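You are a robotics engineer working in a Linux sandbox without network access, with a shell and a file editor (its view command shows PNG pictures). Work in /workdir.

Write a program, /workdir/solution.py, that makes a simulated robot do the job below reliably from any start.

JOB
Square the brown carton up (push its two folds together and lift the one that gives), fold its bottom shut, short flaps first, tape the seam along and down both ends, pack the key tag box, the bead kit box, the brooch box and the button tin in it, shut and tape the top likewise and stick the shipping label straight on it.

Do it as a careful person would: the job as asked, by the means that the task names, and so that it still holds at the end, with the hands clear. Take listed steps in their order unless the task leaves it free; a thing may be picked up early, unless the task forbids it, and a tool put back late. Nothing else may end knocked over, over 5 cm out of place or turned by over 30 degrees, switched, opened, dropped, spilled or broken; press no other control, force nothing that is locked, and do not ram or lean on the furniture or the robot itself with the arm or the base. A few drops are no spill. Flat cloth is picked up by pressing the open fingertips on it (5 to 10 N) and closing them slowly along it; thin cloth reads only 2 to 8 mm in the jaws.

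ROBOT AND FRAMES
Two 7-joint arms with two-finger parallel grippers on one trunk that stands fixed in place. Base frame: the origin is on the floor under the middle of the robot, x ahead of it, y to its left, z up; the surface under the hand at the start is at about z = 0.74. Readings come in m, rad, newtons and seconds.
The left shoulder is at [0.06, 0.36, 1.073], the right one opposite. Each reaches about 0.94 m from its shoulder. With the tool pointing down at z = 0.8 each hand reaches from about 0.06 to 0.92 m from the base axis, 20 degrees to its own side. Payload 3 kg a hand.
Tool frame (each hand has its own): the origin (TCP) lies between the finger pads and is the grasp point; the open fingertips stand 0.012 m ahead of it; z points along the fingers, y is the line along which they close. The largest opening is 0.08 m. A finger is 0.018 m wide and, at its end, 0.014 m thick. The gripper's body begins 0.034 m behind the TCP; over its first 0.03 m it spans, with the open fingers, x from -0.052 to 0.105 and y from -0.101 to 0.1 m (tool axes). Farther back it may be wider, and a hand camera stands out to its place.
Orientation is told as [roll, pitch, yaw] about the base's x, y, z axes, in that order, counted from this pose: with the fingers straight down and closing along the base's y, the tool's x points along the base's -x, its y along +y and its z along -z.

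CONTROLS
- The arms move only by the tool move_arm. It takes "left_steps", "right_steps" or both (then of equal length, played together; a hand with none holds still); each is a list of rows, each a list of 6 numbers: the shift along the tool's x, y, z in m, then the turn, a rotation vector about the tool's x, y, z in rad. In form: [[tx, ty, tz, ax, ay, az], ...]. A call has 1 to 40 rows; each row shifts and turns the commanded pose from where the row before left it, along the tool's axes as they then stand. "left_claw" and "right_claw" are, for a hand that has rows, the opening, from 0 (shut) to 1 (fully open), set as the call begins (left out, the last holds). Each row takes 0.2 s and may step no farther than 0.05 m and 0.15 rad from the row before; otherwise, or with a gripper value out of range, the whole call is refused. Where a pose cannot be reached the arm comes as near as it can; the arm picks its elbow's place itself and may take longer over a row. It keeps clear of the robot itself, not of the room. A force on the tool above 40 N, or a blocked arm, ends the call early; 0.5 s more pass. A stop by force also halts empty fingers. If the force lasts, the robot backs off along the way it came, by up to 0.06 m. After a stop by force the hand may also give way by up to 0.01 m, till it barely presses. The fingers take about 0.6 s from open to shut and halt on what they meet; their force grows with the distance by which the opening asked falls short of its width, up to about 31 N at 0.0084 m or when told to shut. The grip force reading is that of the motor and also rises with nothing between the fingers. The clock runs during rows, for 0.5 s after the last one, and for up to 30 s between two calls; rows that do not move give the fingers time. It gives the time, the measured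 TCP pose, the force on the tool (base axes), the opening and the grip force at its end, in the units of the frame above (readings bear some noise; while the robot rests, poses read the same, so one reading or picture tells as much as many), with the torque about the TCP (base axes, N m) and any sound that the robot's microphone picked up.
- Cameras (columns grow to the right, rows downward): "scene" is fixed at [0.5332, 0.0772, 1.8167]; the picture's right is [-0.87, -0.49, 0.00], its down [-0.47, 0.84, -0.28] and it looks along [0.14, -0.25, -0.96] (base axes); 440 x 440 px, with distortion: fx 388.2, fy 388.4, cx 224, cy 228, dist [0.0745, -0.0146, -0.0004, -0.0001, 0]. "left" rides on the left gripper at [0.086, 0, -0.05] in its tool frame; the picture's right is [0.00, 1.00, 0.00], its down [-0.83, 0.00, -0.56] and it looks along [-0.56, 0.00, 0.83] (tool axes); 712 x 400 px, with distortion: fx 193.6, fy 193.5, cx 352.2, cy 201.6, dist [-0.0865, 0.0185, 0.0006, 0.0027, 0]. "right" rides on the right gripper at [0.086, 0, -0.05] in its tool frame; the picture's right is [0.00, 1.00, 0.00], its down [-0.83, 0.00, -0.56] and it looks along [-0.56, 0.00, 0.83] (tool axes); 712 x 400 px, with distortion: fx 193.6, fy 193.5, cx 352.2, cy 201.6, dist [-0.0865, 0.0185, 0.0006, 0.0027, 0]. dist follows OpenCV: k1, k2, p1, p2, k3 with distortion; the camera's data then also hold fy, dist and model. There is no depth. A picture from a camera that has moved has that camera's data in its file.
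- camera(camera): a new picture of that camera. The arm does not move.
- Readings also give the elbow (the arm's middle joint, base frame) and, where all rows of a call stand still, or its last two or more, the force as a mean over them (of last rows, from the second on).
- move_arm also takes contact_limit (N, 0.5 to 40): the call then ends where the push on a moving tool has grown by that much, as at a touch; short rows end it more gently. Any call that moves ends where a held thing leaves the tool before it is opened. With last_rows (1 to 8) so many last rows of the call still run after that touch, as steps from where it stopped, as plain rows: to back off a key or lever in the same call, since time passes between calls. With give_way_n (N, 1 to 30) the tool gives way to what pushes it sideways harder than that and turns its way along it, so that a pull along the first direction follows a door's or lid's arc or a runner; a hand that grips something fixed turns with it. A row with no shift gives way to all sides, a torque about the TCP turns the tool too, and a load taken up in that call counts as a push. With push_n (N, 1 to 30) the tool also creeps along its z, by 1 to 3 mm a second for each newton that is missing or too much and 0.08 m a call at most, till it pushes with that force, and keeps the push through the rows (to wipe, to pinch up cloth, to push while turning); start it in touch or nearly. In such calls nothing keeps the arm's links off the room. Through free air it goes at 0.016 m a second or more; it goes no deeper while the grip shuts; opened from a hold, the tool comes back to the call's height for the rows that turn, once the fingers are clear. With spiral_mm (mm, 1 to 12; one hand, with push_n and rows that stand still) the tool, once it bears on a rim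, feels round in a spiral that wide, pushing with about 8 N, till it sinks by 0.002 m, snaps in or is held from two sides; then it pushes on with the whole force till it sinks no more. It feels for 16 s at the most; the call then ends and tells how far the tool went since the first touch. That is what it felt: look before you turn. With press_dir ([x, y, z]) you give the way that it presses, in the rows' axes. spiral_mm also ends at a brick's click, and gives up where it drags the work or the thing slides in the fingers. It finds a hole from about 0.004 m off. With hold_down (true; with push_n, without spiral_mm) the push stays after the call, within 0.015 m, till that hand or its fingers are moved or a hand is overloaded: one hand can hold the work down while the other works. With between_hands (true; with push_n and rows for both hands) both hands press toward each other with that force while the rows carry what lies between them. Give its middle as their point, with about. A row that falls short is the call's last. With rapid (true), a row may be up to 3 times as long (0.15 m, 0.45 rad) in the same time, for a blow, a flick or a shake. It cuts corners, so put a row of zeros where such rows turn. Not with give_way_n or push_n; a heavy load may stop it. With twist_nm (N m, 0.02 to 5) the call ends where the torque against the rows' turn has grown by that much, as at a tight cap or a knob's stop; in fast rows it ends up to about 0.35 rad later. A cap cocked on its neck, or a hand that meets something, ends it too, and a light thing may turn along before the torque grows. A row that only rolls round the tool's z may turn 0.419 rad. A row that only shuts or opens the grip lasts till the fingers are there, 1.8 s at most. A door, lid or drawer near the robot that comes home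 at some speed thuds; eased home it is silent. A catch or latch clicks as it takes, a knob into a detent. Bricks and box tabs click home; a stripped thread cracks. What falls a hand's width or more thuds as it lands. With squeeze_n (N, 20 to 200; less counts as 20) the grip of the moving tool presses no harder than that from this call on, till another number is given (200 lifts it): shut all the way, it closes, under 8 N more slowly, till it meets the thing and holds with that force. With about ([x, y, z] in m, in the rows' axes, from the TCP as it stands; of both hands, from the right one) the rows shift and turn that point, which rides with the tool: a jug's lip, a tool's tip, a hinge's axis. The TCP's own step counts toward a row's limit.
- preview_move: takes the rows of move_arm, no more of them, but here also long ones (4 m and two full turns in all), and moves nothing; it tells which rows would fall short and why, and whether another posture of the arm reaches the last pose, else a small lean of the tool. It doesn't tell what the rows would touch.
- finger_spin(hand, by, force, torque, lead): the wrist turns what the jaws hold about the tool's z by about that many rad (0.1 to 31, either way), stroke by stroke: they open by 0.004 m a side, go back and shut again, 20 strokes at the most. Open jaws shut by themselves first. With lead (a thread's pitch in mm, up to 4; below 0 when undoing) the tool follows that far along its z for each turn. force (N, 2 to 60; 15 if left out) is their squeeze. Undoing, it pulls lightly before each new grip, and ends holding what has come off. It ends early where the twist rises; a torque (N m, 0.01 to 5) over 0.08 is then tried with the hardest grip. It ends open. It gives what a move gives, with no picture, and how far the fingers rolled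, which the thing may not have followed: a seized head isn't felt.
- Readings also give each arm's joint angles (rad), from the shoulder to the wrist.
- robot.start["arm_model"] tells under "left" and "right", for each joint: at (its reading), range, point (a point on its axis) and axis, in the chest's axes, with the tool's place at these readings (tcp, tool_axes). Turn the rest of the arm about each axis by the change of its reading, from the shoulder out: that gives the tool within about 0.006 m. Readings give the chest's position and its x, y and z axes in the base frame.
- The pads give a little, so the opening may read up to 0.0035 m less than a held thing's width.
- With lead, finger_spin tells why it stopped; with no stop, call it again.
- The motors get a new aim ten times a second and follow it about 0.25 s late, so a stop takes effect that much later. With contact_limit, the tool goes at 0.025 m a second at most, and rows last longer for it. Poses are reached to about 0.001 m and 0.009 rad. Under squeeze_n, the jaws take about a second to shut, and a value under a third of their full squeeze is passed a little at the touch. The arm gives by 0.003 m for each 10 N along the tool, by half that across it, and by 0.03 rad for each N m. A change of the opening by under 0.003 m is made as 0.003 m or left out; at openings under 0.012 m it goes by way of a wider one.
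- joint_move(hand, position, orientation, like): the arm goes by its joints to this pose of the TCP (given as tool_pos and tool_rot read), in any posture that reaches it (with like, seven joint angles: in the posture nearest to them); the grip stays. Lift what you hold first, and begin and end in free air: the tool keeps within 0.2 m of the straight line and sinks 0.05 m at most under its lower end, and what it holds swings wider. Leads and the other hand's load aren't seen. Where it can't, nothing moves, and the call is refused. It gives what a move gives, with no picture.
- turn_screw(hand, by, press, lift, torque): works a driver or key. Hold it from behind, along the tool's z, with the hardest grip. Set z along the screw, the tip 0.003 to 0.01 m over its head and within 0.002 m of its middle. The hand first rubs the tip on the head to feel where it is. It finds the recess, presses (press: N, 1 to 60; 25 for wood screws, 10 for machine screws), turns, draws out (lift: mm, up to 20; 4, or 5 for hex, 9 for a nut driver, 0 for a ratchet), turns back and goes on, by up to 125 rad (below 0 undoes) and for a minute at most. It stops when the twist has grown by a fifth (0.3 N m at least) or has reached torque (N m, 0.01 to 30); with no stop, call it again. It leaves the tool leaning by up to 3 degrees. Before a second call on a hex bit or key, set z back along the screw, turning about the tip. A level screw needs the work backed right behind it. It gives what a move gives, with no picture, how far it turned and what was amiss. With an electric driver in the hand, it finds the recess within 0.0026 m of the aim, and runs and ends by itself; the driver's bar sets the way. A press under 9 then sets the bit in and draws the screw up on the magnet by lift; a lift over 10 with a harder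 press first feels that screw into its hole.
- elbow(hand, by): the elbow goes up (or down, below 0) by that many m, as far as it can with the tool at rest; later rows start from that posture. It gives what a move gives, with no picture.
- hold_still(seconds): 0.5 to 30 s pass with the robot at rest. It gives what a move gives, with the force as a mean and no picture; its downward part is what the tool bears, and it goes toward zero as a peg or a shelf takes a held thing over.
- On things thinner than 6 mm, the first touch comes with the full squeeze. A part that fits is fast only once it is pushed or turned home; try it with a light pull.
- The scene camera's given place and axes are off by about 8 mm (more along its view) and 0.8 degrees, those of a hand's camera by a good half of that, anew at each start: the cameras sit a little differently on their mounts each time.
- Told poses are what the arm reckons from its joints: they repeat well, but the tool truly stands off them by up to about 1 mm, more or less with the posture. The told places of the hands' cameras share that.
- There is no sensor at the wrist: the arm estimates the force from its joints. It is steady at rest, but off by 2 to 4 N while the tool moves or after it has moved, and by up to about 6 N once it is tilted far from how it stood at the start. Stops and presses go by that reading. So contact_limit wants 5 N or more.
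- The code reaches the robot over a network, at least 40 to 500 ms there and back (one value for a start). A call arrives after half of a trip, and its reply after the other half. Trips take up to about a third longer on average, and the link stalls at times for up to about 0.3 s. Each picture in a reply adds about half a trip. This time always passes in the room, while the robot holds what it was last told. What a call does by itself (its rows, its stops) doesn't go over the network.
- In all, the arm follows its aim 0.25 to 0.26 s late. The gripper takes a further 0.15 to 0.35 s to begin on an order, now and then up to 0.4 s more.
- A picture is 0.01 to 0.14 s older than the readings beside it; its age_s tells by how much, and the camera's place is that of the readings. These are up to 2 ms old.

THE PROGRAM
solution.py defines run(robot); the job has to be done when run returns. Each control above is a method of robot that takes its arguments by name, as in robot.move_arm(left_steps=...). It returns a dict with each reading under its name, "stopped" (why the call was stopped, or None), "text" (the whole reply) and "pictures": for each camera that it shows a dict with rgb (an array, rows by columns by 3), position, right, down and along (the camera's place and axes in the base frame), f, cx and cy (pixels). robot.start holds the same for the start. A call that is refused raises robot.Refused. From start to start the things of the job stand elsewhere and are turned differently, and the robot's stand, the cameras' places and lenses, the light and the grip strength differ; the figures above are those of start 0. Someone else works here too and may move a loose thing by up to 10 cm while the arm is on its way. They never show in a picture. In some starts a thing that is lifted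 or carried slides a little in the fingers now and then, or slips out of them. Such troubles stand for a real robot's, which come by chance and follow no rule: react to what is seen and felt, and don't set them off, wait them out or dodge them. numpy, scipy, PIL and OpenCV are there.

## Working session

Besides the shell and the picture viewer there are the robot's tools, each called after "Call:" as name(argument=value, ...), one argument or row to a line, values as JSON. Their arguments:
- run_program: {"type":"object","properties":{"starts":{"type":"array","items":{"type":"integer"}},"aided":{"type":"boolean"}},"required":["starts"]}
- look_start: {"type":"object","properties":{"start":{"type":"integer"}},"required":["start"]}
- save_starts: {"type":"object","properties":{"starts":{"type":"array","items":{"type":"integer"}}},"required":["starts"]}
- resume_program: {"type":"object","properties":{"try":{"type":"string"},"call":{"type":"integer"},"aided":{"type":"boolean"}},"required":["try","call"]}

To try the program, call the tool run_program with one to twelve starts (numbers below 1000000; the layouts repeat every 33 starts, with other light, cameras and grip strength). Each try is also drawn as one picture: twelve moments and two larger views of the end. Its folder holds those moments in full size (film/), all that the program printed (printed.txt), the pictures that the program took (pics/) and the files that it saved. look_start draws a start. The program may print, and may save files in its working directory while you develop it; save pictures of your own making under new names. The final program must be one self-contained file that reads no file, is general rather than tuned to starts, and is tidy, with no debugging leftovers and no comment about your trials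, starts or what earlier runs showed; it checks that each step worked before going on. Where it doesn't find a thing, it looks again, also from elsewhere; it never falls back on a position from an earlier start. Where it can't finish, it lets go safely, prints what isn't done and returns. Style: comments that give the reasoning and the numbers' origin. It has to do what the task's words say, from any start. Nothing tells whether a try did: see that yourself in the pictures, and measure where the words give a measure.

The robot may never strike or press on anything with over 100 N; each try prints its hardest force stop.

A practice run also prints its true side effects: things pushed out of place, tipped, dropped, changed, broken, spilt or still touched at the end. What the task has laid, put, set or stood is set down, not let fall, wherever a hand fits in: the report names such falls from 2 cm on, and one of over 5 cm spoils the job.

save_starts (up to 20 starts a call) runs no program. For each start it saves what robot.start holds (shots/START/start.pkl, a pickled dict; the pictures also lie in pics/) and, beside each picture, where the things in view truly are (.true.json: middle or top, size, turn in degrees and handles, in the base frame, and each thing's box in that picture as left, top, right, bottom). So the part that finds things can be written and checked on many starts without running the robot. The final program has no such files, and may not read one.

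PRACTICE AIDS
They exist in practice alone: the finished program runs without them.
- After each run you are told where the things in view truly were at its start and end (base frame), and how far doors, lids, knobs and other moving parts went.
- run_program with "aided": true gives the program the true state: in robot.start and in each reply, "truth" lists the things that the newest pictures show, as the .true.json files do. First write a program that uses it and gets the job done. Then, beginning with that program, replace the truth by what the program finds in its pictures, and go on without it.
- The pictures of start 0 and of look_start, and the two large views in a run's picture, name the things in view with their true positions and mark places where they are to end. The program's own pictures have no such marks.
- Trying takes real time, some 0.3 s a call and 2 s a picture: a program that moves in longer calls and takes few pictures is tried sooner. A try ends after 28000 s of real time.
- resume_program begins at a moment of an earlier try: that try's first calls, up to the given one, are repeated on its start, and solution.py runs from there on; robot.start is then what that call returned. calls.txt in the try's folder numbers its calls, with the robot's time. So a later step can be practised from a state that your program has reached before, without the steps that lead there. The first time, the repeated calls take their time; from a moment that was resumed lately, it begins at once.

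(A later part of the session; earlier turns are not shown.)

```bash
cd /workdir; sed -n 1,430p src/e_job.py
```

```text
# ---------------------------------------------------------------- the job

# The hand's body just fits between the short flaps, so the goods go in a row across the middle, two high.
# For each: the grasp's offset and lean, which let the camera clear the near rim, then its y and its height.
PACKING = (('bead kit box', 0.029, 8, 0.03, 0.032), ('brooch box', 0, 12, -0.046, 0.035),
           ('key tag box', 0.029, 8, 0.031, 0.056), ('button tin', 0, 12, -0.045, 0.054))


class Job:
    """The steps of the job. Each goes on from the state that it finds, so that it can be tried again."""

    def __init__(self, robot):
        self.robot, self.arms = robot, Arms(robot)
        self.mounts = {hand: np.zeros(6) for hand in HANDS}
        self.views = {hand: View(hand, robot.start['pictures'][hand], self.mounts) for hand in HANDS}      # the newest
        self.site = vec(0.62, -0.11)        # where both arms have most freedom for all that is done to the carton
        self.box, self.bottom = None, 0     # its frame, and how far the lower flaps are folded in
        self.flaps, self.former = np.zeros(4), []       # the upper flaps' angles, and those that they may still have
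        self.inside = {}                    # how much the open box showed of each of the goods' colours
        self.gun_state = 'at home'          # or 'in use', or 'astray'
        self.missed = []                    # grips on the fallen gun that have not worked

    def steps(self):
        return (('looking at the table', self.survey), ('making room', self.make_room),
                ('squaring the carton up', self.square_up), ('standing it bottom up', self.stand_up),
                ('folding the bottom', self.fold), ('taping the bottom', self.tape),
                ('turning it over', self.turn_over), ('packing', self.pack), ('folding the top', self.fold),
                ('taping the top', self.tape), ('labelling', self.stick_label))

    def attempt(self, name, step):
        """Tries a step till it works, and gives whether it did. It bears with a dozen slips, or four other troubles."""
        troubles = 0
        while troubles < 12:
            try:
                if troubles and self.box is not None:
                    self.measure_box()
                step()
                return True
            except Trouble as trouble:
                print('Trouble in %s: %s' % (name, trouble))
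                troubles += 1 if isinstance(trouble, Slipped) else 3
                self.let_go()
        return False

    def let_go(self):
        """Puts down what the hands hold, and draws them back from what they touch."""
        arms = self.arms
        with suppress(Trouble):
            if arms.holds('right') and self.gun_state == 'in use':
                arms.move({'right': raised(arms.measured('right'), 0.08)}, step=0.01)
                self.put_gun()
        for hand in HANDS:
            with suppress(Trouble):
                if arms.holds(hand):
                    self.set_down([raised(arms.aim[hand], TABLE + 0.015 - arms.aim[hand][2, 3])], hand)
            if arms.aim[hand][2, 3] < SAFE_HEIGHT - 0.01:
                with suppress(Trouble):
                    arms.grip({hand: arms.width(hand) + 0.014})
                with suppress(Trouble):
                    back = backed(arms.aim[hand], 0.03)
                    arms.move({hand: [back, raised(back, 0.06)]}, step=0.01)

    # ------------------------------------------------------------ looking and feeling

    def picture(self, hand):
        picture = self.robot.camera(camera=hand)['pictures'][hand]
        self.views[hand] = View(hand, picture, self.mounts, self.views[hand].table)
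        return self.views[hand]

    def look(self, poses):
        with suppress(Hindered):        # a picture from wherever the hand has got to is of use as well
            self.arms.prepare_all({hand: [T] * 2 for hand, T in poses.items()}, self.site)
            self.arms.move(poses, opening={hand: 0.08 for hand in poses})
        return [self.picture(hand) for hand in poses]

    def retire(self, hand):
        """Takes a hand out of the other one's way, to where its camera still has the site in view."""
        watching = shifted(view_pose(vec(*self.site, ON_FLAPS), 55 * OUTWARD[hand]), (-0.08, -0.28 * OUTWARD[hand], 0))
        if distance(self.arms.aim[hand], watching) > 0.01:
            self.arms.prepare(hand, [watching] * 2)
            self.arms.grip({hand: 0.08})

    def seek(self, name, find, hands, near, round_by=0.):
        """Looks for a thing where it was last seen, and then from farther off and from other sides."""
        for azimuths, away in (((-55, 55 + round_by), 0.42), ((-40, 40), 0.56), ((-95, 95), 0.5)):
            found = find(self.look({hand: view_pose(near[:3, 3], azimuths[HANDS.index(hand)], away) for hand in hands}))
            if found is not None:
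                return found
        raise Trouble('the %s is not to be seen' % name)

    def approach(self, name, find, place, plan, avoid=()):
        """Brings the hands to the first poses of the paths plan(place), which are over the thing, and looks at
        it again from there. If it has been moved, begins anew. Gives the thing's place."""
        for _ in range(4):
            paths = plan(place)
            self.arms.prepare_all(paths, self.site, avoid)
            self.arms.move({hand: path[0] for hand, path in paths.items()}, opening={hand: 0.08 for hand in paths})
            seen = find([self.picture(hand) for hand in paths])
            if seen is not None and distance(seen, place) < 0.012 and angle_between(seen, place) < 8:
                return seen
            place = self.seek(name, find, list(paths), place) if seen is None else seen
        raise Trouble('the %s does not stay in place' % name)

    def feel(self, hand, direction, force, give, reach):
        """Goes on in that direction till the hand pushes with `force`; `give` is how far it yields to a newton."""
        self.arms.move({hand: self.arms.aim[hand]}, dwell=1)
        free, gone = self.arms.force(hand), 0.
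        for _ in range(20):
            missing = force - (free - self.arms.force(hand)) @ direction
            if abs(missing) < 1.5:
                return gone
            step = min(missing * give, 0.004)
            gone += step
            if gone > reach:
                break
            self.arms.move({hand: shifted(self.arms.aim[hand], step * direction)}, dwell=2)
        raise Trouble('the %s hand feels nothing where the carton should be' % hand)

    def expect(self, flaps, angle):
        """Notes the angle at which those upper flaps are to rest. Till they are seen, they may also stand as before."""
        self.former.append(self.flaps)
        self.flaps = np.where([flap in flaps for flap in FLAPS], angle, self.flaps)

    def see_box(self, views):
        def on_its_side(floor, skew):
            return rolled(raised(floor, CARD / 2 + (SIDE - CARD / 2) * cosd(skew)), 90)
        if self.box[2, 2] < 0.5:
            found = find_carton(views, on_its_side, level(*self.box[:2, 3], TABLE, heading(self.box[:3, 0])),
                                [np.zeros(4)], [self.bottom] * 4)
            if found is None:
                return None
            if abs(found[1]) > 20:
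                raise Trouble('the carton does not stay square')
            self.box = on_its_side(found[0], 0)
        else:
            found = find_carton(views, lambda box, skew: box, self.box, [self.flaps] + self.former, [self.bottom] * 4)
            if found is None:
                return None
            self.box, self.flaps, self.former = found[0], found[2], []
        return self.box

    def measure_box(self, hands=HANDS):
        """The box is light and yields a little to every touch. A hand that is not named looks on from where it is.
        The right hand goes round with the box, to keep its end in view."""
        def find(views):
            return self.see_box(views + [self.picture(hand) for hand in HANDS if hand not in hands])
        round_by = np.clip(heading(self.box[:3, 0]) - WORK_YAW, 0, 35)
        return self.seek('carton', find, hands, raised(self.box, 0.02), round_by)

    def see_flat(self, views):
        return find_flat(views, self.table)

    def survey(self):
        """Finds the things. The flat carton, seen from three sides by each hand, also shows how the cameras sit."""
        views = list(self.views.values())
        for x, away in ((0.65, 0.46), (0.58, 0.56)):
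            for y, azimuth in ((0.3, 0), (0.05, 50), (0, 100)):
                views += self.look({hand: view_pose(vec(x, -0.15 - y * OUTWARD[hand], TABLE), azimuth * OUTWARD[hand], away)
                                    for hand in HANDS})
            for hand in HANDS:
                self.mounts[hand] = np.r_[camera_shift([view for view in views if view.hand == hand]), 0, 0, 0]
            self.table = find_table(views)
            self.flat = find_flat(views, self.table, calibrate=True)
            self.goods = {name: find_good(views, self.table, name) for name in GOODS}
            self.gun, self.label = find_gun(views, self.table), find_label(views, self.table)
            things = {'flat carton': self.flat, 'tape gun': self.gun, 'label': self.label, **self.goods}
            missing = [name for name, place in things.items() if place is None]
            if not missing:
                break
        else:
            raise Trouble('not to be seen: ' + ', '.join(missing))
        columns = self.table[:, (GRID[0, :, 1] > -0.35) & (GRID[0, :, 1] < 0)]
        self.front = GRID[0, 0, 0] + CELL * np.median(columns.argmax(0))
        self.leaflet = find_leaflet(views, self.table, self.label)
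        self.arms.fixtures = self.fixtures()

    # ------------------------------------------------------------ making room

    def fixtures(self):
        """What has to stay where it is, as boxes: the feeder, the gun and the leaflet."""
        return [(self.label @ pose((0.014, 0, -0.04)), (0.071, 0.06, 0.04)),
                (self.gun @ pose((0.066, 0, 0)), (0.087, 0.0625, GUN_MIDDLE)),
                (self.gun @ pose(HANDLE), (0.0665, 0.012, 0.015))] + self.leaflet

    def bulk(self):
        """The standing box with its flaps, as a box."""
        return self.box, (END, SIDE, TOP + FLAP)

    def others(self, *names):
        """All that is on the table, as boxes, but for the named goods. The box's near flap may stand out."""
        carton = (self.flat, (0.187, 0.126, 0.008)) if self.box is None else (self.box, (END, SIDE + FLAP, TOP + FLAP))
        return self.fixtures() + [carton] + [(T, GOODS[name][1]) for name, T in self.goods.items() if name not in names]

    def make_room(self):
        work, taping = work_points(), gun_points(tape_way(level(0, 0, ON_BOTTOM, TAPE_YAW))[0]) - 0.1 * UP

        def drawback(site):
            # The carton must stand on the table, and the left hand reaches 0.77 m with the fingers down.
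            lack = (self.front + 0.095 - site[0], np.linalg.norm(site - SHOULDER['left'][:2]) - 0.77,
                    0.012 - clearance(work + (*site, 0), self.fixtures()),
                    0.012 - clearance(taping + (*site, 0), self.leaflet))
            return 10 * np.maximum(lack, 0).sum() + np.linalg.norm(site - self.site)
        self.site = min((vec(x, y) for x in sweep(0.5, 0.7, 0.01) for y in sweep(-0.22, 0.02, 0.01)), key=drawback)
        moved = []
        for _ in range(10):
            way = self.flat_way(self.flat)
            self.needed = np.vstack([np.vstack([work, taping]) + (*self.site, 0)]
                                    + [flat_points(T) for T in densify(way, 0.03, 10)])
            in_the_way = [name for name, place in self.goods.items()
                          if name not in moved and clearance(self.needed, [(place, GOODS[name][1])]) < 0.02]
            if in_the_way:
                in_the_way.sort(key=lambda name: -self.grasps(name)[0][0])
                self.retire('right')
                self.put_aside(*in_the_way)
                moved.append(in_the_way[0])
            elif distance(self.flat, way[-1]) > 0.015 or angle_between(self.flat, way[-1]) > 6:
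                self.drag()
            else:
                return
        raise Trouble('the flat carton does not come to its place')

    def flat_way(self, flat):
        """The shortest way to the site that keeps off the fixtures; it is turned at one place on the way."""
        def drawback(way):
            lack = [0.015 - clearance(flat_points(T), self.fixtures()) for T in densify(way, 0.04, 15)]
            return 10 * np.maximum(lack, 0).sum() + sum(map(distance, way, way[1:]))
        places = [flat[:2, 3], self.site] + [(x, y) for x in self.front + sweep(0.09, 0.27, 0.03)
                                             for y in sweep(-0.28, 0, 0.035)]
        return min(([flat, level(*place, TABLE, heading(flat[:3, 0])), level(*place, TABLE, WORK_YAW),
                     level(*self.site, TABLE, WORK_YAW)] for place in places), key=drawback)

    def drag(self):
        """Both hands press on the flat carton with 10 N and take it along: they grip it better than the table."""
        def plan(flat):
            way = self.flat_way(flat)
            yaw = heading(flat[:3, 0])
            by = wrap(WORK_YAW - yaw)
            first = np.clip(np.mean(DRAG_RANGE) - by / 2, *DRAG_RANGE)
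            last = np.clip(first + by, *DRAG_RANGE)
            # Where the left hand would have to stretch, both go toward it, as far as they stay on the carton.
            stretch = (SHOULDER['left'] - at(level(*flat[:3, 3], first), (-DRAG_REACH, 0, 0))) * (1, 1, 0)
            room = np.maximum(vec(0.165, 0.105, 0) - DRAG_REACH * np.abs(turn(UP, first - yaw)[:, 0]), 0)
            aside = np.clip(max(0, np.linalg.norm(stretch) - 0.7) * unit(stretch) @ flat[:3, :3], -room, room)
            frames = [level(*(T[:3, 3] + turn(UP, yaw + now - first) @ aside), now)
                      for T, now in zip(way, (first, first, last, last))]
            frames = densify(frames if abs(last - first - by) < 1 else frames[:3], 0.05, 6)
            return {hand: [drag_pose(hand, frames[0], 0.1), drag_pose(hand, frames[0], 0.012)]
                    + [drag_pose(hand, T, -0.004) for T in frames] + [drag_pose(hand, frames[-1], 0.05)]
                    for hand in HANDS}
        paths = plan(self.approach('flat carton', self.see_flat, self.flat, plan))
        self.arms.move({hand: path[1] for hand, path in paths.items()}, opening={hand: 0 for hand in HANDS}, step=0.02)
        self.arms.move({hand: path[2] for hand, path in paths.items()}, step=0.005)
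        self.flat = level(*self.site, TABLE, WORK_YAW)
        self.arms.move({hand: path[3:] for hand, path in paths.items()}, step=0.015, spin=5)
        self.flat = self.seek('flat carton', self.see_flat, HANDS, self.flat)

    def grasps(self, name, choices=None):
        """Grasps on one of the goods, best first, each with its merit: room round the hand, and plainness."""
        half, rated = GOODS[name][1], []
        spins = range(0, 360, 30 if name == 'button tin' else 180)
        offsets = (0, 0.02, -0.02) if half[0] > 0.04 else (0,)
        choices = choices or [(offset, depth, lean, tilt) for offset in offsets for depth in (0.018, 0.012)
                              for lean in (0, 20, -20) for tilt in (0, 12, -12, 22, -22)]
        things, points = self.others(name), hand_points(2 * half[1] + 0.016)
        for spin in spins:
            for offset, depth, lean, tilt in choices:
                grasp = grasp_pose(name, spin, offset, depth, lean, tilt)
                tool = self.goods[name] @ grasp
                room = min(clearance(at(tool, points), things), at(tool, points)[:, 2].min() - TABLE, 0.008)
                awkward = abs(lean) / 20 + abs(tilt) / 8 + abs(offset) / 0.02 + abs(depth - 0.018) / 0.01 + tool[0, 0]
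                rated.append((room - 0.0007 * awkward, grasp))
        return sorted(rated, key=lambda entry: -entry[0])

    def best_grasp(self, name, choices, onward):
        """The merit of the best grasp that the arm can make, the grasp and its path; onward(grasp) is what follows."""
        for merit, grasp in self.grasps(name, choices)[:40]:
            tool = self.goods[name] @ grasp
            path = [raised(tool, 0.075), tool, raised(tool, 0.06)] + onward(grasp)
            if self.arms.ease('left', path) > 0.1:
                return merit, grasp, path
        return -1, None, None

    def pick(self, name, choices, onward):
        """Takes one of the goods up with the left hand, and gives the grasp."""
        chosen = []

        def find(views):
            found = find_good(views, self.table, name)
            if found is None:
                return None
            # Of the turns in which the thing looks the same, keep the one that it was known by.
            spin = wrap(heading(found[:3, 0]) - heading(self.goods[name][:3, 0]), 180) * (name != 'button tin')
            return level(*found[:3, 3], heading(self.goods[name][:3, 0]) + spin)

        def plan(place):
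            self.goods[name] = place
            _, grasp, path = self.best_grasp(name, choices, onward)
            if grasp is None:
                raise Trouble('the %s is out of reach' % name)
            chosen.append(grasp)
            return {'left': path}

        self.goods[name] = self.approach(name, find, self.goods[name], plan)
        tool = self.goods[name] @ chosen[-1]
        self.arms.move({'left': raised(tool, 0.03)}, opening={'left': 2 * GOODS[name][1][1] + 0.016}, step=0.02)
        self.arms.move({'left': tool}, step=0.008)
        self.take_hold(name)
        self.arms.move({'left': raised(tool, 0.06)}, step=0.015)
        return chosen[-1]

    def take_hold(self, name):
        self.arms.grip({'left': 0}, squeeze_n=20)
        if abs(self.arms.width('left') - 2 * GOODS[name][1][1]) > 0.006:
            raise Slipped('the %s is not in the hand' % name)

    def free_place(self, name, *following):
        """A place for one of the goods that is near by and leaves places for those that follow."""
        half = vec(0.045, 0.03, 0.017)      # the largest of the goods' sizes
        places = np.array([(x, y) for x in sweep(self.front + 0.06, 0.8, 0.015) for y in sweep(0.08, 0.46, 0.02)])
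        around = np.array([(x, y, 0) for x in sweep(-0.045, 0.045, 0.015) for y in sweep(-0.03, 0.03, 0.015)])
        hand = at(grasp_pose(name, 0, 0, 0.012), hand_points(0.076))

        def lack(place, things):
            # It must lie on the table, outside the room that the work needs, and be easy to take up again.
            good, cell = level(*place, TABLE + half[2], 0), np.round((place + (0, 0.055) - GRID[0, 0]) / CELL)
            return np.maximum((0.1 * (not self.table[tuple(cell.astype(int))]), 0.03 - clearance(self.needed, [(good, half)]),
                               0.012 - clearance(at(good, np.vstack([around, hand])), things),
                               np.linalg.norm(place - SHOULDER['left'][:2]) - 0.73), 0).sum()
        now, later = (np.array([lack(place, things) for place in places])
                      for things in (self.others(name), self.others(name, *following)))
        taken = np.maximum(0.105 - np.abs(places[:, None] - places).max(2), 0)

        def drawback(first):
            total, left = now[first], later + taken[first]
            for _ in following:
                total, left = total + left.min(), left + taken[left.argmin()]
            return 30 * total + np.linalg.norm(places[first] - self.goods[name][:2, 3])
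        return places[min(range(len(places)), key=drawback)]

    def put_aside(self, name, *following):
        half, others, place = GOODS[name][1], self.others(name), self.free_place(name, *following)

        def goal(grasp):
            return min((level(*place, TABLE + half[2], yaw) for yaw in range(0, 360, 30 if name == 'button tin' else 180)),
                       key=lambda good: (good @ grasp)[0, 0])

        grasp = self.pick(name, None, lambda grasp: [raised(goal(grasp) @ grasp, 0.06), goal(grasp) @ grasp])
        # It is carried low, in case it slips, unless that takes it too near to the feeder.
        way = [raised(T, 0.06) for T in (self.goods[name], goal(grasp))]
        if min(clearance(np.vstack([block(T, 0, half), at(T @ grasp, hand_points(0.08))]), others)
               for T in densify(way)) < 0.015:
            way = [raised(T, 0.05) for T in way]
        self.arms.move({'left': [T @ grasp for T in way] + [raised(goal(grasp) @ grasp, 0.025)]}, step=0.03)
        self.set_down([raised(goal(grasp) @ grasp, -0.003)])
        self.goods[name] = goal(grasp)
        self.arms.move({'left': raised(self.arms.aim['left'], 0.06)}, step=0.02)

    def set_down(self, path, hand='left'):
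        self.arms.move({hand: path}, step=0.0025, contact_limit=6)
        self.arms.grip({hand: self.arms.width(hand) + 0.014})

    # ------------------------------------------------------------ the carton

    def square_up(self):
        if self.flat is None:
            return

        def plan(flat):
            stages = [fold_poses(flat, angle, 0.003) for angle in range(0, 136, 5)]
            return {hand: [raised(fold_poses(flat, 0, -0.012)[hand], 0.1)] + together(stages)[hand][:number]
                    for hand, number in (('left', 22), ('right', 28))}
        flat = self.approach('flat carton', self.see_flat, self.flat, plan)
        move, across = self.arms.move, flat[:3, 0]

        def lifted(press):
            poses = fold_poses(flat, 0, press)
            return {**poses, 'left': shifted(poses['left'], UP * 0.04 + across * 0.002)}

        def opened(angle, rise=0.):
            return fold_poses(flat, angle, np.interp(angle, (14, 35), (0.009, 0.004)), rise)

        def right_alone(angles, press, down):
            return {'right': [fold_poses(flat, angle, press, down=down)['right'] for angle in angles]}

        beside = fold_poses(flat, 0, -0.012)
        move({hand: [raised(T, 0.03), raised(T, 0.004)] for hand, T in beside.items()},
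             opening={hand: 0.04 for hand in HANDS}, step=0.012, dwell=1)
        move(beside, step=0.001)        # the fingertips come down to the table itself
        move(fold_poses(flat, 0, 0.007), step=0.002)
        # Lifting the left fold by 0.04 m while the folds are pushed together makes the tube spring open.
        move(lifted(0.007), step=0.006)
        # The arms give way, so 0.012 m on each side are about 25 N. Near its dead centre the tube needs time.
        move(lifted(0.012), step=0.001, dwell=12)
        move(together([opened(14, 10), opened(18, 5), opened(22)]), step=0.004)
        move(together([opened(angle) for angle in range(25, 71, 5)]), step=0.01, spin=3)
        move(together([fold_poses(flat, angle, 0.006, down=0.003) for angle in range(75, 106, 5)]), step=0.006)
        # The creases spring back, so the right hand goes on alone to 137 degrees; then the tube rests square.
        move(right_alone([105], 0.006, 0.005), step=0.003)
        left = self.arms.aim['left']
        move({'left': [shifted(left, 0.02 * (UP - across)), shifted(left, 0.15 * UP - 0.13 * across)]}, step=0.02)
        move(right_alone(range(110, 131, 5), 0.002, 0.005), step=0.008)
        move(right_alone((135, 137), 0.002, 0.004), step=0.004)
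        move(right_alone(range(130, 79, -5), 0, 0.003), step=0.012)
        self.flat, self.box = None, rolled(raised(flat, SIDE), 90)
        move({'right': shifted(self.arms.aim['right'], 0.03 * across + 0.06 * UP)}, step=0.01)
        self.measure_box()

    def roll(self, box, goal, along):
        """Clamps the box by its ends, gives it a quarter turn in the air and sets it down at `goal`."""
        paths = {}
        for hand in HANDS:
            choices = roll_paths(hand, box, goal, along)
            paths[hand] = choices[self.arms.easiest(hand, choices)]
        self.arms.prepare_all(paths, self.site)

        def go(part, **options):
            self.arms.move({hand: path[part] for hand, path in paths.items()}, **options)
        go(0, opening={hand: 0.035 for hand in HANDS})
        go(1, step=0.006)
        go(slice(2, -2), step=0.02, spin=5)
        go(slice(-2, None), step=0.008)
        self.arms.move({hand: shifted(path[-1], 0.15 * UP + 0.02 * OUTWARD[hand] * goal[:3, 0])
                        for hand, path in paths.items()})

    def stand_up(self):
        if self.box[2, 2] < 0.5:
            goal = level(*self.site, ON_FLAPS, WORK_YAW)
            self.roll(self.box, goal, 0.02)
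```

```bash
cd /workdir; sed -n 430,843p src/e_job.py
```

```text
            self.roll(self.box, goal, 0.02)
            self.box = goal
            self.measure_box()

    def turn_over(self):
        if not self.bottom:
            self.spin(WORK_YAW - heading(self.box[:3, 0]))
            goal = rolled(level(*self.site, TABLE + SIDE, WORK_YAW), 90)
            self.roll(rolled(self.box, 180), raised(goal, 0.002), -0.02)
            self.box, self.bottom, self.flaps = goal, 90, np.zeros(4)
            self.measure_box()
        if self.box[2, 2] < 0.5:
            goal = level(*self.site, ON_BOTTOM, WORK_YAW)
            self.roll(self.box, raised(goal, 0.003), 0.035)
            self.box = goal
            self.measure_box()

    def fold(self):
        self.retire('left')
        for number, flap in enumerate(FLAPS):
            # The short flaps must lie under the long ones, and those must be alike, or pressing them shifts the box.
            short = FLAPS[flap][0]
            for tries in count():
                if self.flaps[number] >= (72 if short else 36):
                    break
                if tries == 3:
                    raise Trouble('the %s flap does not stay down' % flap)
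                self.arms.prepare('right', [flap_pose(self.box, flap, angle) for angle in (0, 45, 90, 0)])
                # A flap that hasn't been bent yet stands more truly upright than it can be measured.
                self.stroke(flap, self.flaps[number] * (abs(self.flaps[number]) > 9))
                if short:
                    self.crease(flap)
                self.measure_box(['right'])

    def stroke(self, flap, first):
        """Presses on a flap's edge and takes it round till it lies level. It springs half of the way back."""
        path, move = [flap_pose(self.box, flap, angle) for angle in sweep(first, 90, 6)], self.arms.move
        move({'right': raised(path[0], 0.02)}, opening={'right': 0 if FLAPS[flap][0] else 0.05})
        move({'right': path[0]}, step=0.005)
        self.expect([flap], 45)
        # A flap that has been bent the other way needs time to take the new bend.
        move({'right': path[1:]}, step=0.012, dwell=20 * bool(first))
        back = [flap_pose(self.box, flap, angle) for angle in (78, 66, 54, 42, 30)]
        move({'right': back + [raised(back[-1], 0.025)]}, step=0.02)

    def crease(self, flap):
        """Bends a short flap far into the box and pinches its crease, so that it stays down under the long ones."""
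        def on_face(angles):
            # The inner finger presses, first with its outer edge and then with its inner one; the other passes the wall.
            return [flap_pose(self.box, flap, angle, *((0.042, 0.036) if angle <= 90 else (0.028, 0.022)))
                    for angle in angles]
        move, first = self.arms.move, on_face([30])[0]
        move({'right': [raised(first, 0.05), first]}, opening={'right': 0.044}, step=0.02)
        move({'right': on_face([*sweep(36, 90, 9), 100, 110, 120])}, step=0.012)
        if self.arms.force('right')[2] > 20:
            raise Trouble('a finger has come down on the rim')
        self.flaps[list(FLAPS).index(flap)] = 88
        with suppress(Slipped):     # the flap passes between the fingers, which feels like a thing that is lost
            move({'right': raised(flap_pose(self.box, flap, 90, 0.0033), -0.0165)}, opening={'right': 0.012})
        self.robot.hold_still(seconds=5)
        move({'right': on_face([120])}, opening={'right': 0.044}, dwell=1)
        move({'right': on_face([100, 80, 60])}, step=0.02)

    def spin(self, by):
        """Slides the box round between both hands. They take it by its ends or its sides, as their range allows."""
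        for _ in range(6):
            if abs(by) < 4:
                return
            yaw = heading(self.box[:3, 0])
            first = wrap(yaw - np.mean(SPIN_RANGE) + 5 * np.sign(by), 90) + np.mean(SPIN_RANGE) - 5 * np.sign(by)
            reach = SIDE if round((first - yaw) / 90) % 2 else END
            part = np.clip(first + by, *SPIN_RANGE) - first
            way = [level(*(self.box[:2, 3] + share * (self.site - self.box[:2, 3])), self.box[2, 3], first + share * part)
                   for share in sweep(0, 1, 6 / abs(part))]

            def both(frames, beyond, height=0.):
                return {hand: [raised(spin_pose(hand, frame, reach + beyond), height) for frame in frames] for hand in HANDS}
            self.arms.prepare_all({hand: both(way[:1], 0.04, 0.1)[hand] + both(way, 0)[hand] for hand in HANDS}, self.site)
            self.arms.move(both(way[:1], 0.01, 0.07), opening={hand: 0.06 for hand in HANDS})
            self.arms.move(both(way[:1], 0.01), step=0.012)
            self.arms.move(both(way[:1], -0.005), step=0.005)
            self.arms.move(both(way, -0.005), step=0.02, spin=6)
            self.arms.move(both(way[-1:], 0.01), step=0.01)
            self.arms.move(both(way[-1:], 0.015, 0.07), step=0.015)
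            # The box's x stays toward the right hand, so a half turn swaps the flaps' names.
            self.box = level(*way[-1][:3, 3], wrap(yaw + part + 90, 180) - 90)
            if abs(wrap(yaw + part + 90)) > 90:
                self.flaps = self.flaps[[1, 0, 3, 2]]
            by -= part + wrap(heading(self.measure_box()[:3, 0]) - yaw - part, 180)
        raise Trouble('the carton does not turn')

    # ------------------------------------------------------------ tape

    def tape(self):
        """The wrist can't take the gun round both corners, so each half is taped from its own end, overlapping."""
        if self.gun_state != 'at home':
            self.fetch_gun()
            self.measure_box()
        for tries in count():
            bare = [hand for hand in HANDS if not taped(self.views.values(), self.box, OUTWARD[hand])]
            if not bare:
                return
            if tries == 3:
                raise Trouble('the tape does not hold')
            self.spin(TAPE_YAW - heading(self.box[:3, 0]) - 180 * ('right' not in bare))
            self.arms.prepare('right', [raised(self.gun, 0.17) @ GUN_GRIP, self.gun @ GUN_GRIP])
            self.arms.prepare('left', [hold_pose(self.box, 0.08), hold_pose(self.box, 0)])
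            self.arms.move({'left': hold_pose(self.box, 0.07)}, opening={'left': 0.08})
            self.arms.move({'left': hold_pose(self.box, -0.007)}, step=0.008)
            self.take_gun()
            self.run_tape()
            self.put_gun()
            self.arms.move({'left': hold_pose(self.box, 0.07)}, step=0.015)
            self.retire('left')
            self.measure_box(['right'])

    def ways_to_tape(self, gun):
        """The gun is lifted, swung round over free table and tipped on its edge on the way to the box."""
        work = tape_way(self.box)
        ways = [[raised(gun, 0.27), level(0.7, -0.45, 1.08, heading(gun[:3, 0]) + by),
                 raised(work[0], max(0, 1.05 - (work[0] @ GUN_GRIP)[2, 3]))] for by in (-70, -35, 0, 30, 60)]
        return [[T @ GUN_GRIP for T in way + work + way[::-1]] for way in ways]

    def take_gun(self):
        """Takes the gun up and brings it over the box's end, by the easiest of the ways."""
        chosen = []

        def plan(gun):
            tool = gun @ GUN_GRIP
            paths = [[raised(tool, 0.17), tool] + way + [tool] for way in self.ways_to_tape(gun)]
            chosen[:] = paths[self.arms.easiest('right', paths)]
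            return {'right': chosen}
        gun = self.approach('tape gun', lambda views: find_gun(views, self.table), self.gun, plan)
        if distance(gun, self.gun) > 0.025:
            self.gun = gun      # someone has given it another place
        self.grip_gun(gun @ GUN_GRIP, 'in use')
        self.arms.move({'right': chosen[2:5]}, step=0.03, spin=6)
        self.arms.swivel('right', chosen[5:-3])

    def grip_gun(self, tool, state):
        self.arms.move({'right': backed(tool, 0.06)}, opening={'right': 0.08})
        self.arms.move({'right': tool}, step=0.012)
        self.gun_state = state
        self.arms.grip({'right': 0}, squeeze_n=200)
        if not self.arms.holds('right'):
            raise Trouble('the tape gun is not in the hand')
        self.arms.move({'right': raised(tool, 0.03)}, step=0.01)

    def run_tape(self):
        way, along, arms = [gun @ GUN_GRIP for gun in tape_way(self.box)], self.box[:3, 0], self.arms
        arms.sounds = ''
        # The tape's end takes from about 6 N on, and then the tape is heard coming off the roll.
        for force in (8, 11, 14):
            arms.move({'right': way[:2]}, step=0.02)
            self.feel('right', -along, force, 0.0007, 0.03)
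            arms.move({'right': raised(arms.aim['right'], 0.047)}, step=0.005)
            if 'rip' in arms.sounds:
                break
            arms.move({'right': shifted(arms.aim['right'], 0.03 * along)}, step=0.01)
        else:
            raise Trouble('the tape does not take')
        arms.move({'right': way[2:5]}, step=0.012, spin=5)
        self.feel('right', -UP, 8, 0.0004, 0.02)
        self.expect(FLAPS, 90)
        arms.move({'right': shifted(arms.aim['right'], -along * (END + 0.003))}, step=0.008)
        arms.move({'right': [raised(arms.aim['right'], 0.02), way[-1]]}, step=0.015)

    def put_gun(self):
        """Goes back by a way that the arm can follow from its present posture, or else changes that."""
        arms, tool = self.arms, self.gun @ GUN_GRIP
        ways = [way[-3:] for way in self.ways_to_tape(self.gun)]
        if distance(arms.aim['right'], tool) < 0.3:
            ways = [[raised(tool, max(0.1, arms.aim['right'][2, 3] - tool[2, 3]))]]
        with suppress(Hindered):
            arms.move({'right': max(ways, key=lambda way: arms.ease_now('right', way + [tool]))}, step=0.03, spin=6)
            arms.swivel('right', [tool])
        if angle_between(arms.aim['right'], tool) > 1 or arms.ease_now('right', [tool]) < 0:
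            arms.prepare('right', [raised(tool, 0.17), tool])
        arms.move({'right': [raised(tool, 0.1), raised(tool, 0.015)]}, step=0.02)
        self.set_down([raised(tool, -0.002)], 'right')
        self.gun_state = 'at home'
        arms.move({'right': raised(tool, 0.15)}, opening={'right': 0.05}, step=0.02)

    def fetch_gun(self):
        """Brings the gun back from wherever and however it has fallen, till it is seen lying in its place."""
        arms, near = self.arms, at(self.box, (0.3, 0, 0))[:2]
        # Here it swings round clear of everything, and at this heading the arm can tip it up farthest.
        spare = level(self.front + 0.2, -0.48, TABLE + GUN_MIDDLE, -90)
        self.retire('left')
        for _ in range(8):
            gun = self.locate_gun([near, self.gun[:2, 3], self.site])
            if distance(gun, self.gun) < 0.015 and angle_between(gun, self.gun) < 10:
                self.gun_state = 'at home'
                return
            path = self.way_home(gun, spare)
            if path is None:
                self.rake(gun, unit((spare - gun)[:3, 3] * (1, 1, 0)))
                near = self.arms.aim['right'][:2, 3]
                continue
            self.missed.append(inv(gun) @ path[1])
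            arms.prepare('right', path, [self.bulk()])
            arms.move({'right': path[0]})
            self.grip_gun(path[1], 'astray')
            self.missed = []
            arms.move({'right': path[2:-2] + [raised(path[-2], 0.02)]}, step=0.025, spin=6)
            self.set_down([raised(path[-2], -0.015)], 'right')
            near = (path[-2] @ inv(path[1]) @ gun)[:2, 3]
            arms.move({'right': path[-1]}, opening={'right': 0.08}, step=0.01)
        raise Trouble('the tape gun does not come back to its place')

    def locate_gun(self, places):
        """Looks round one place after the other. What is seen far off the pictures' middle is looked at again."""
        for _ in range(6):
            place, *places = places
            views = [self.look({'right': view_pose(vec(*place, TABLE + 0.04), azimuth, 0.46)})[0] for azimuth in (-20, 35, 90)]
            gun = find_fallen_gun(views, self.table)
            if gun is not None and np.linalg.norm(gun[:2, 3] - place) < 0.13:
                return gun
            places = places + [place] if gun is None else [gun[:2, 3]] + places
        raise Trouble('the tape gun is not to be seen')

    def way_home(self, gun, spare):
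        """The hand's path with the fallen gun, if there is one. It is carried low unless something is in the way."""
        things = self.leaflet + [(raised(self.box, -FLAP), (END, SIDE, TOP + FLAP)), (pose(), (2, 2, TABLE))]

        def room(tools):
            return clearance(np.vstack([at(T, hand_points(0.08)) for T in tools]), things)

        def drawback(choice):
            # Best are a flat laying down, a grip near the roll's middle and an upright hand.
            grip, laid = choice
            return (laid[2, 3] - 0.1 * laid[2, 2] + 0.3 * np.linalg.norm(grip[:3, 3] - ROLL) + 0.03 * (gun @ grip)[2, 2]
                    + sum(np.allclose(grip, missed) for missed in self.missed))

        def descent(grip):
            return hand_boxes(densify([Arms.overhead('right', backed(gun @ grip, 0.08)), backed(gun @ grip, 0.08)]))
        grips = [grip for grip in gun_grips() if clearance(gun_points(gun), descent(grip)) > 0]
        choices = [(grip, laid) for grip, laid in product(grips, laying_poses(self.gun, spare))
                   if (laid @ grip)[2, 2] < 0
                   and room([backed(T @ grip, back) for T in (gun, laid) for back in (0, 0.06)]) > 0.003]
        for grip, laid in sorted(choices, key=drawback):
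            for height in (max(gun[2, 3], laid[2, 3]) + 0.04, 1.02):
                way = [pose((*place[:2, 3], height), T[:3, :3])
                       for place, T in ((gun, gun), (spare, gun), (spare, laid), (laid, laid))]
                path = [backed(gun @ grip, 0.08)] + [T @ grip for T in [gun, *way, laid]] + [backed(laid @ grip, 0.06)]
                free = min(room(densify(path[2:-2])), clearance(np.vstack([gun_points(T) for T in densify(way)]), things))
                if free > -0.005 and self.arms.ease('right', path, [self.bulk()]) > 0.1:
                    return path
        return None

    def rake(self, gun, way):
        """Draws the gun nearer by pressing on its roll. A leaning hand reaches 0.13 m farther than an upright one."""
        top = vec(*at(gun, ROLL)[:2], gun_shape(gun)[1][:, 2].max())
        touch = placed(top, leaning(40, unit((top - SHOULDER['right'])[:2])), TIP)
        path = [shifted(touch, 0.06 * (UP + way)), raised(touch, 0.02), raised(touch, 0.005)]
        self.arms.prepare('right', path + [shifted(touch, 0.1 * way)], [self.bulk()])
        self.arms.move({'right': path}, opening={'right': 0}, step=0.015)
        self.feel('right', -UP, 10, 0.0004, 0.025)
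        nearer = shifted(self.arms.aim['right'], 0.1 * way)
        self.arms.move({'right': [nearer, raised(nearer, 0.05)]}, step=0.008)

    # ------------------------------------------------------------ packing

    def bend_near_flap(self, there, back, opening):
        """The left hand takes the near flap along one path and lets it go along the other, while the right
        hand holds the box by pressing on the right flap's edge."""
        move, brace = self.arms.move, [brace_pose(self.box, height) for height in (0.03, 0.004)]
        self.retire('left')
        self.arms.prepare('right', brace, hand_boxes([Arms.overhead('left', there[0])] + there[::4] + back[::4]))
        move({'right': brace}, opening={'right': 0.07}, step=0.02)
        self.feel('right', -UP, 20, 0.0004, 0.022)
        self.arms.prepare('left', there + back)
        move({'left': there[0]}, opening={'left': opening}, step=0.03)
        move({'left': there[1:]}, step=0.007, dwell=25)
        move({'left': back}, step=0.015)
        self.retire('left')
        move({'right': brace_pose(self.box, 0.04)}, step=0.015)
        self.measure_box()

    def pack(self):
        if self.goods and self.flaps[3] > -55:
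            # Bent to 125 degrees outward, the near flap rests about 70 degrees open.
            out = [opening_pose(self.box, angle) for angle in sweep(self.flaps[3], -125, 7)]
            back = [opening_pose(self.box, angle) for angle in sweep(-125, -75, 7)]
            self.expect(['near'], -72)
            self.bend_near_flap([raised(out[0], 0.025)] + out, back + [raised(back[-1], 0.05)], 0.04)
            if self.flaps[3] > -55:
                raise Trouble('the near flap does not stay open')
        if self.goods:
            self.look_into_box()
        for name, *how in PACKING:
            if name in self.goods:
                self.put_in(name, *how)
                self.look_into_box()
                if name in self.goods:
                    raise Trouble('the %s is not in the box' % name)
        if self.flaps[3] < -35:
            angles = sweep(self.flaps[3] - 30, 10, 10)
            under = raising_pose(self.box, angles[0], 0.11)
            self.expect(['near'], -17)
            self.bend_near_flap([raised(under, 0.12), under] + [raising_pose(self.box, angle) for angle in angles],
                                [raising_pose(self.box, angle) for angle in sweep(10, -40, 10)]
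                                + [raising_pose(self.box, -40, 0.13)], 0)
            if self.flaps[3] < -35:
                raise Trouble('the near flap does not stay up')

    def look_into_box(self):
        """Strikes off the next of the goods if its colour has come into the box. Each shows 600 square mm or more."""
        self.retire('right')
        views = self.look({'left': view_pose(self.box[:3, 3], -55, 0.3, 0)}) + [self.picture('right')]
        if self.see_box(views) is None:
            raise Trouble('the carton is not in its place')
        name, before = next(iter(self.goods)), self.inside
        self.inside = {name: in_box(views[0], self.box, name) for name in self.goods}
        if before and self.inside[name] > before[name] + 250:
            del self.goods[name]

    def put_in(self, name, offset, lean, y, height):
        def way_in(grasp):
            # It rises over the flaps, and toward the robot where the hand would have to stretch. It goes down
            # 0.015 m short of the far wall, whose flap stands upright, and on till it touches.
            short, tool = min(y, 0.012), self.goods[name] @ grasp
            places = [packing_pose(self.box, *place) for place in
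                      ((short, 0.24), (short, height + 0.004), (y, height), (y, 0.016))]
            spins = [level(0, 0, 0, spin) @ grasp for spin in range(0, 360, 30 if name == 'button tin' else 180)]
            return [shifted(tool, (-0.05 * (tool[0, 3] > 0.7), 0, 0.22))] + [
                min((place @ spin for spin in spins), key=lambda T: T[:3, 0] @ self.box[:3, 1]) for place in places]
        choices, move = [(offset, 0.012, lean, 0)], self.arms.move
        if self.best_grasp(name, choices, way_in)[0] < 0:
            self.put_aside(name)
        risen, over, *way = way_in(self.pick(name, choices, way_in))
        move({'left': [risen, over]}, step=0.03)
        while True:
            try:
                move({'left': raised(way[0], 0.03)}, step=0.015)
                self.set_down(way)
                break
            except Slipped:     # it has fallen straight down, and is taken up from there to be laid in its place
                move({'left': raised(way[0], 0.03)}, opening={'left': 0.08}, step=0.015, dwell=2)
                move({'left': raised(way[0], -0.012)}, step=0.0025, contact_limit=6)
                self.take_hold(name)
        free = raised(self.arms.aim['left'], 0.015)
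        move({'left': [free, raised(way[0], free[2, 3] - way[0][2, 3]), raised(over, -0.04)]}, step=0.015)

    # ------------------------------------------------------------ the label

    def clear_feeder(self):
        """Turns the box for the label, and slides it out of the way of the hand that takes that off the feeder."""
        needed = np.vstack([at(T, hand_points(0.05)) for slant in SLANTS for T in peel_path(self.label, slant)[:4]])

        def drawback(site):
            box = level(*site, ON_BOTTOM, LABEL_YAW)
            moved = np.vstack([block(T, 0, (END, SIDE, TOP)) for T in densify([self.box, box])]
                              + [at(spin_pose(hand, box, END + 0.01), hand_points(0.06)) for hand in HANDS])
            lack = (self.front + 0.095 - site[0], 0.015 - clearance(needed, [(box, (END, SIDE, TOP))]),
                    0.012 - clearance(moved, self.fixtures()))
            return 10 * np.maximum(lack, 0).sum() + np.linalg.norm(site - (0.59, -0.15))
        self.site = min((vec(x, y) for x in sweep(0.5, 0.66, 0.02) for y in sweep(-0.28, 0.06, 0.02)), key=drawback)
        self.spin(LABEL_YAW - heading(self.box[:3, 0]))

    def stick_label(self):
        if self.label is not None:
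            self.clear_feeder()
            self.lay_label()
        self.retire('left')
        self.measure_box(['right'])
        goal = self.box @ LABEL_GOAL
        label = find_stuck_label(list(self.views.values()), goal)
        self.retire('right')
        if label is None or distance(label, goal) > 0.02 or angle_between(label, goal) > 6:
            raise Trouble('the label does not lie straight on the box')

    def lay_label(self):
        goal, avoid, chosen = self.box @ LABEL_GOAL, [(self.box, (END, SIDE, TOP))], []

        def plan(label):
            paths = [peel_path(label, slant) + lay_path(goal, slant) for slant in SLANTS]
            best = self.arms.easiest('left', paths, avoid, enough=0.3)
            chosen.append(SLANTS[best])
            return {'left': paths[best]}
        self.retire('right')
        self.label = self.approach('label', lambda views: find_label(views, self.table), self.label, plan, avoid)
        move, peel, lay = self.arms.move, peel_path(self.label, chosen[-1]), lay_path(goal, chosen[-1])
        move({'left': peel[:2]}, opening={'left': 0.05}, step=0.02)
        move({'left': peel[2:4]}, step=0.006)
        with suppress(Trouble):     # the jolt of the fingers' meeting may count as a blow
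            self.arms.grip({'left': 0}, squeeze_n=200)
        move({'left': peel[4:]}, opening={'left': 0}, step=0.006)
        if on_feeder(self.picture('left'), self.label):
            raise Trouble('the label has stayed on the feeder')
        self.label = None
        move({'left': lay[:2]}, step=0.02)
        move({'left': lay[2:-2]}, step=0.005)
        # The right hand holds the label down while the left one draws its fingers off, and then presses it all on.
        self.arms.prepare('right', [rub_pose(goal, 0.16, 0.06), rub_pose(goal, 0.04, 0)], hand_boxes(lay[-3:]))
        move({'right': rub_pose(goal, 0.16, 0.06)}, opening={'right': 0.04})
        move({'right': [rub_pose(goal, 0.04, 0.03), rub_pose(goal, 0.04, 0.005)]}, step=0.012)
        height = 0.005 - self.feel('right', -UP, 7, 0.0004, 0.02)
        self.arms.grip({'left': 0.012})
        move({'left': lay[-2]}, step=0.004)
        move({'left': lay[-1]}, step=0.015)
        self.retire('left')
        presses = [rub_pose(goal, x, z) for x in sweep(0.02, -0.048, 0.018) for z in (0.012, height, height, 0.012)]
        move({'right': [rub_pose(goal, 0.04, 0.012)] + presses}, step=0.006)


def run(robot):
    job = Job(robot)
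    steps = job.steps()
    for number, (name, step) in enumerate(steps):
        if not job.attempt(name, step):
            print('Not done: %s.' % ', '.join(name for name, _ in steps[number:]))
            return
    print('The carton is packed, taped and labelled.')
```

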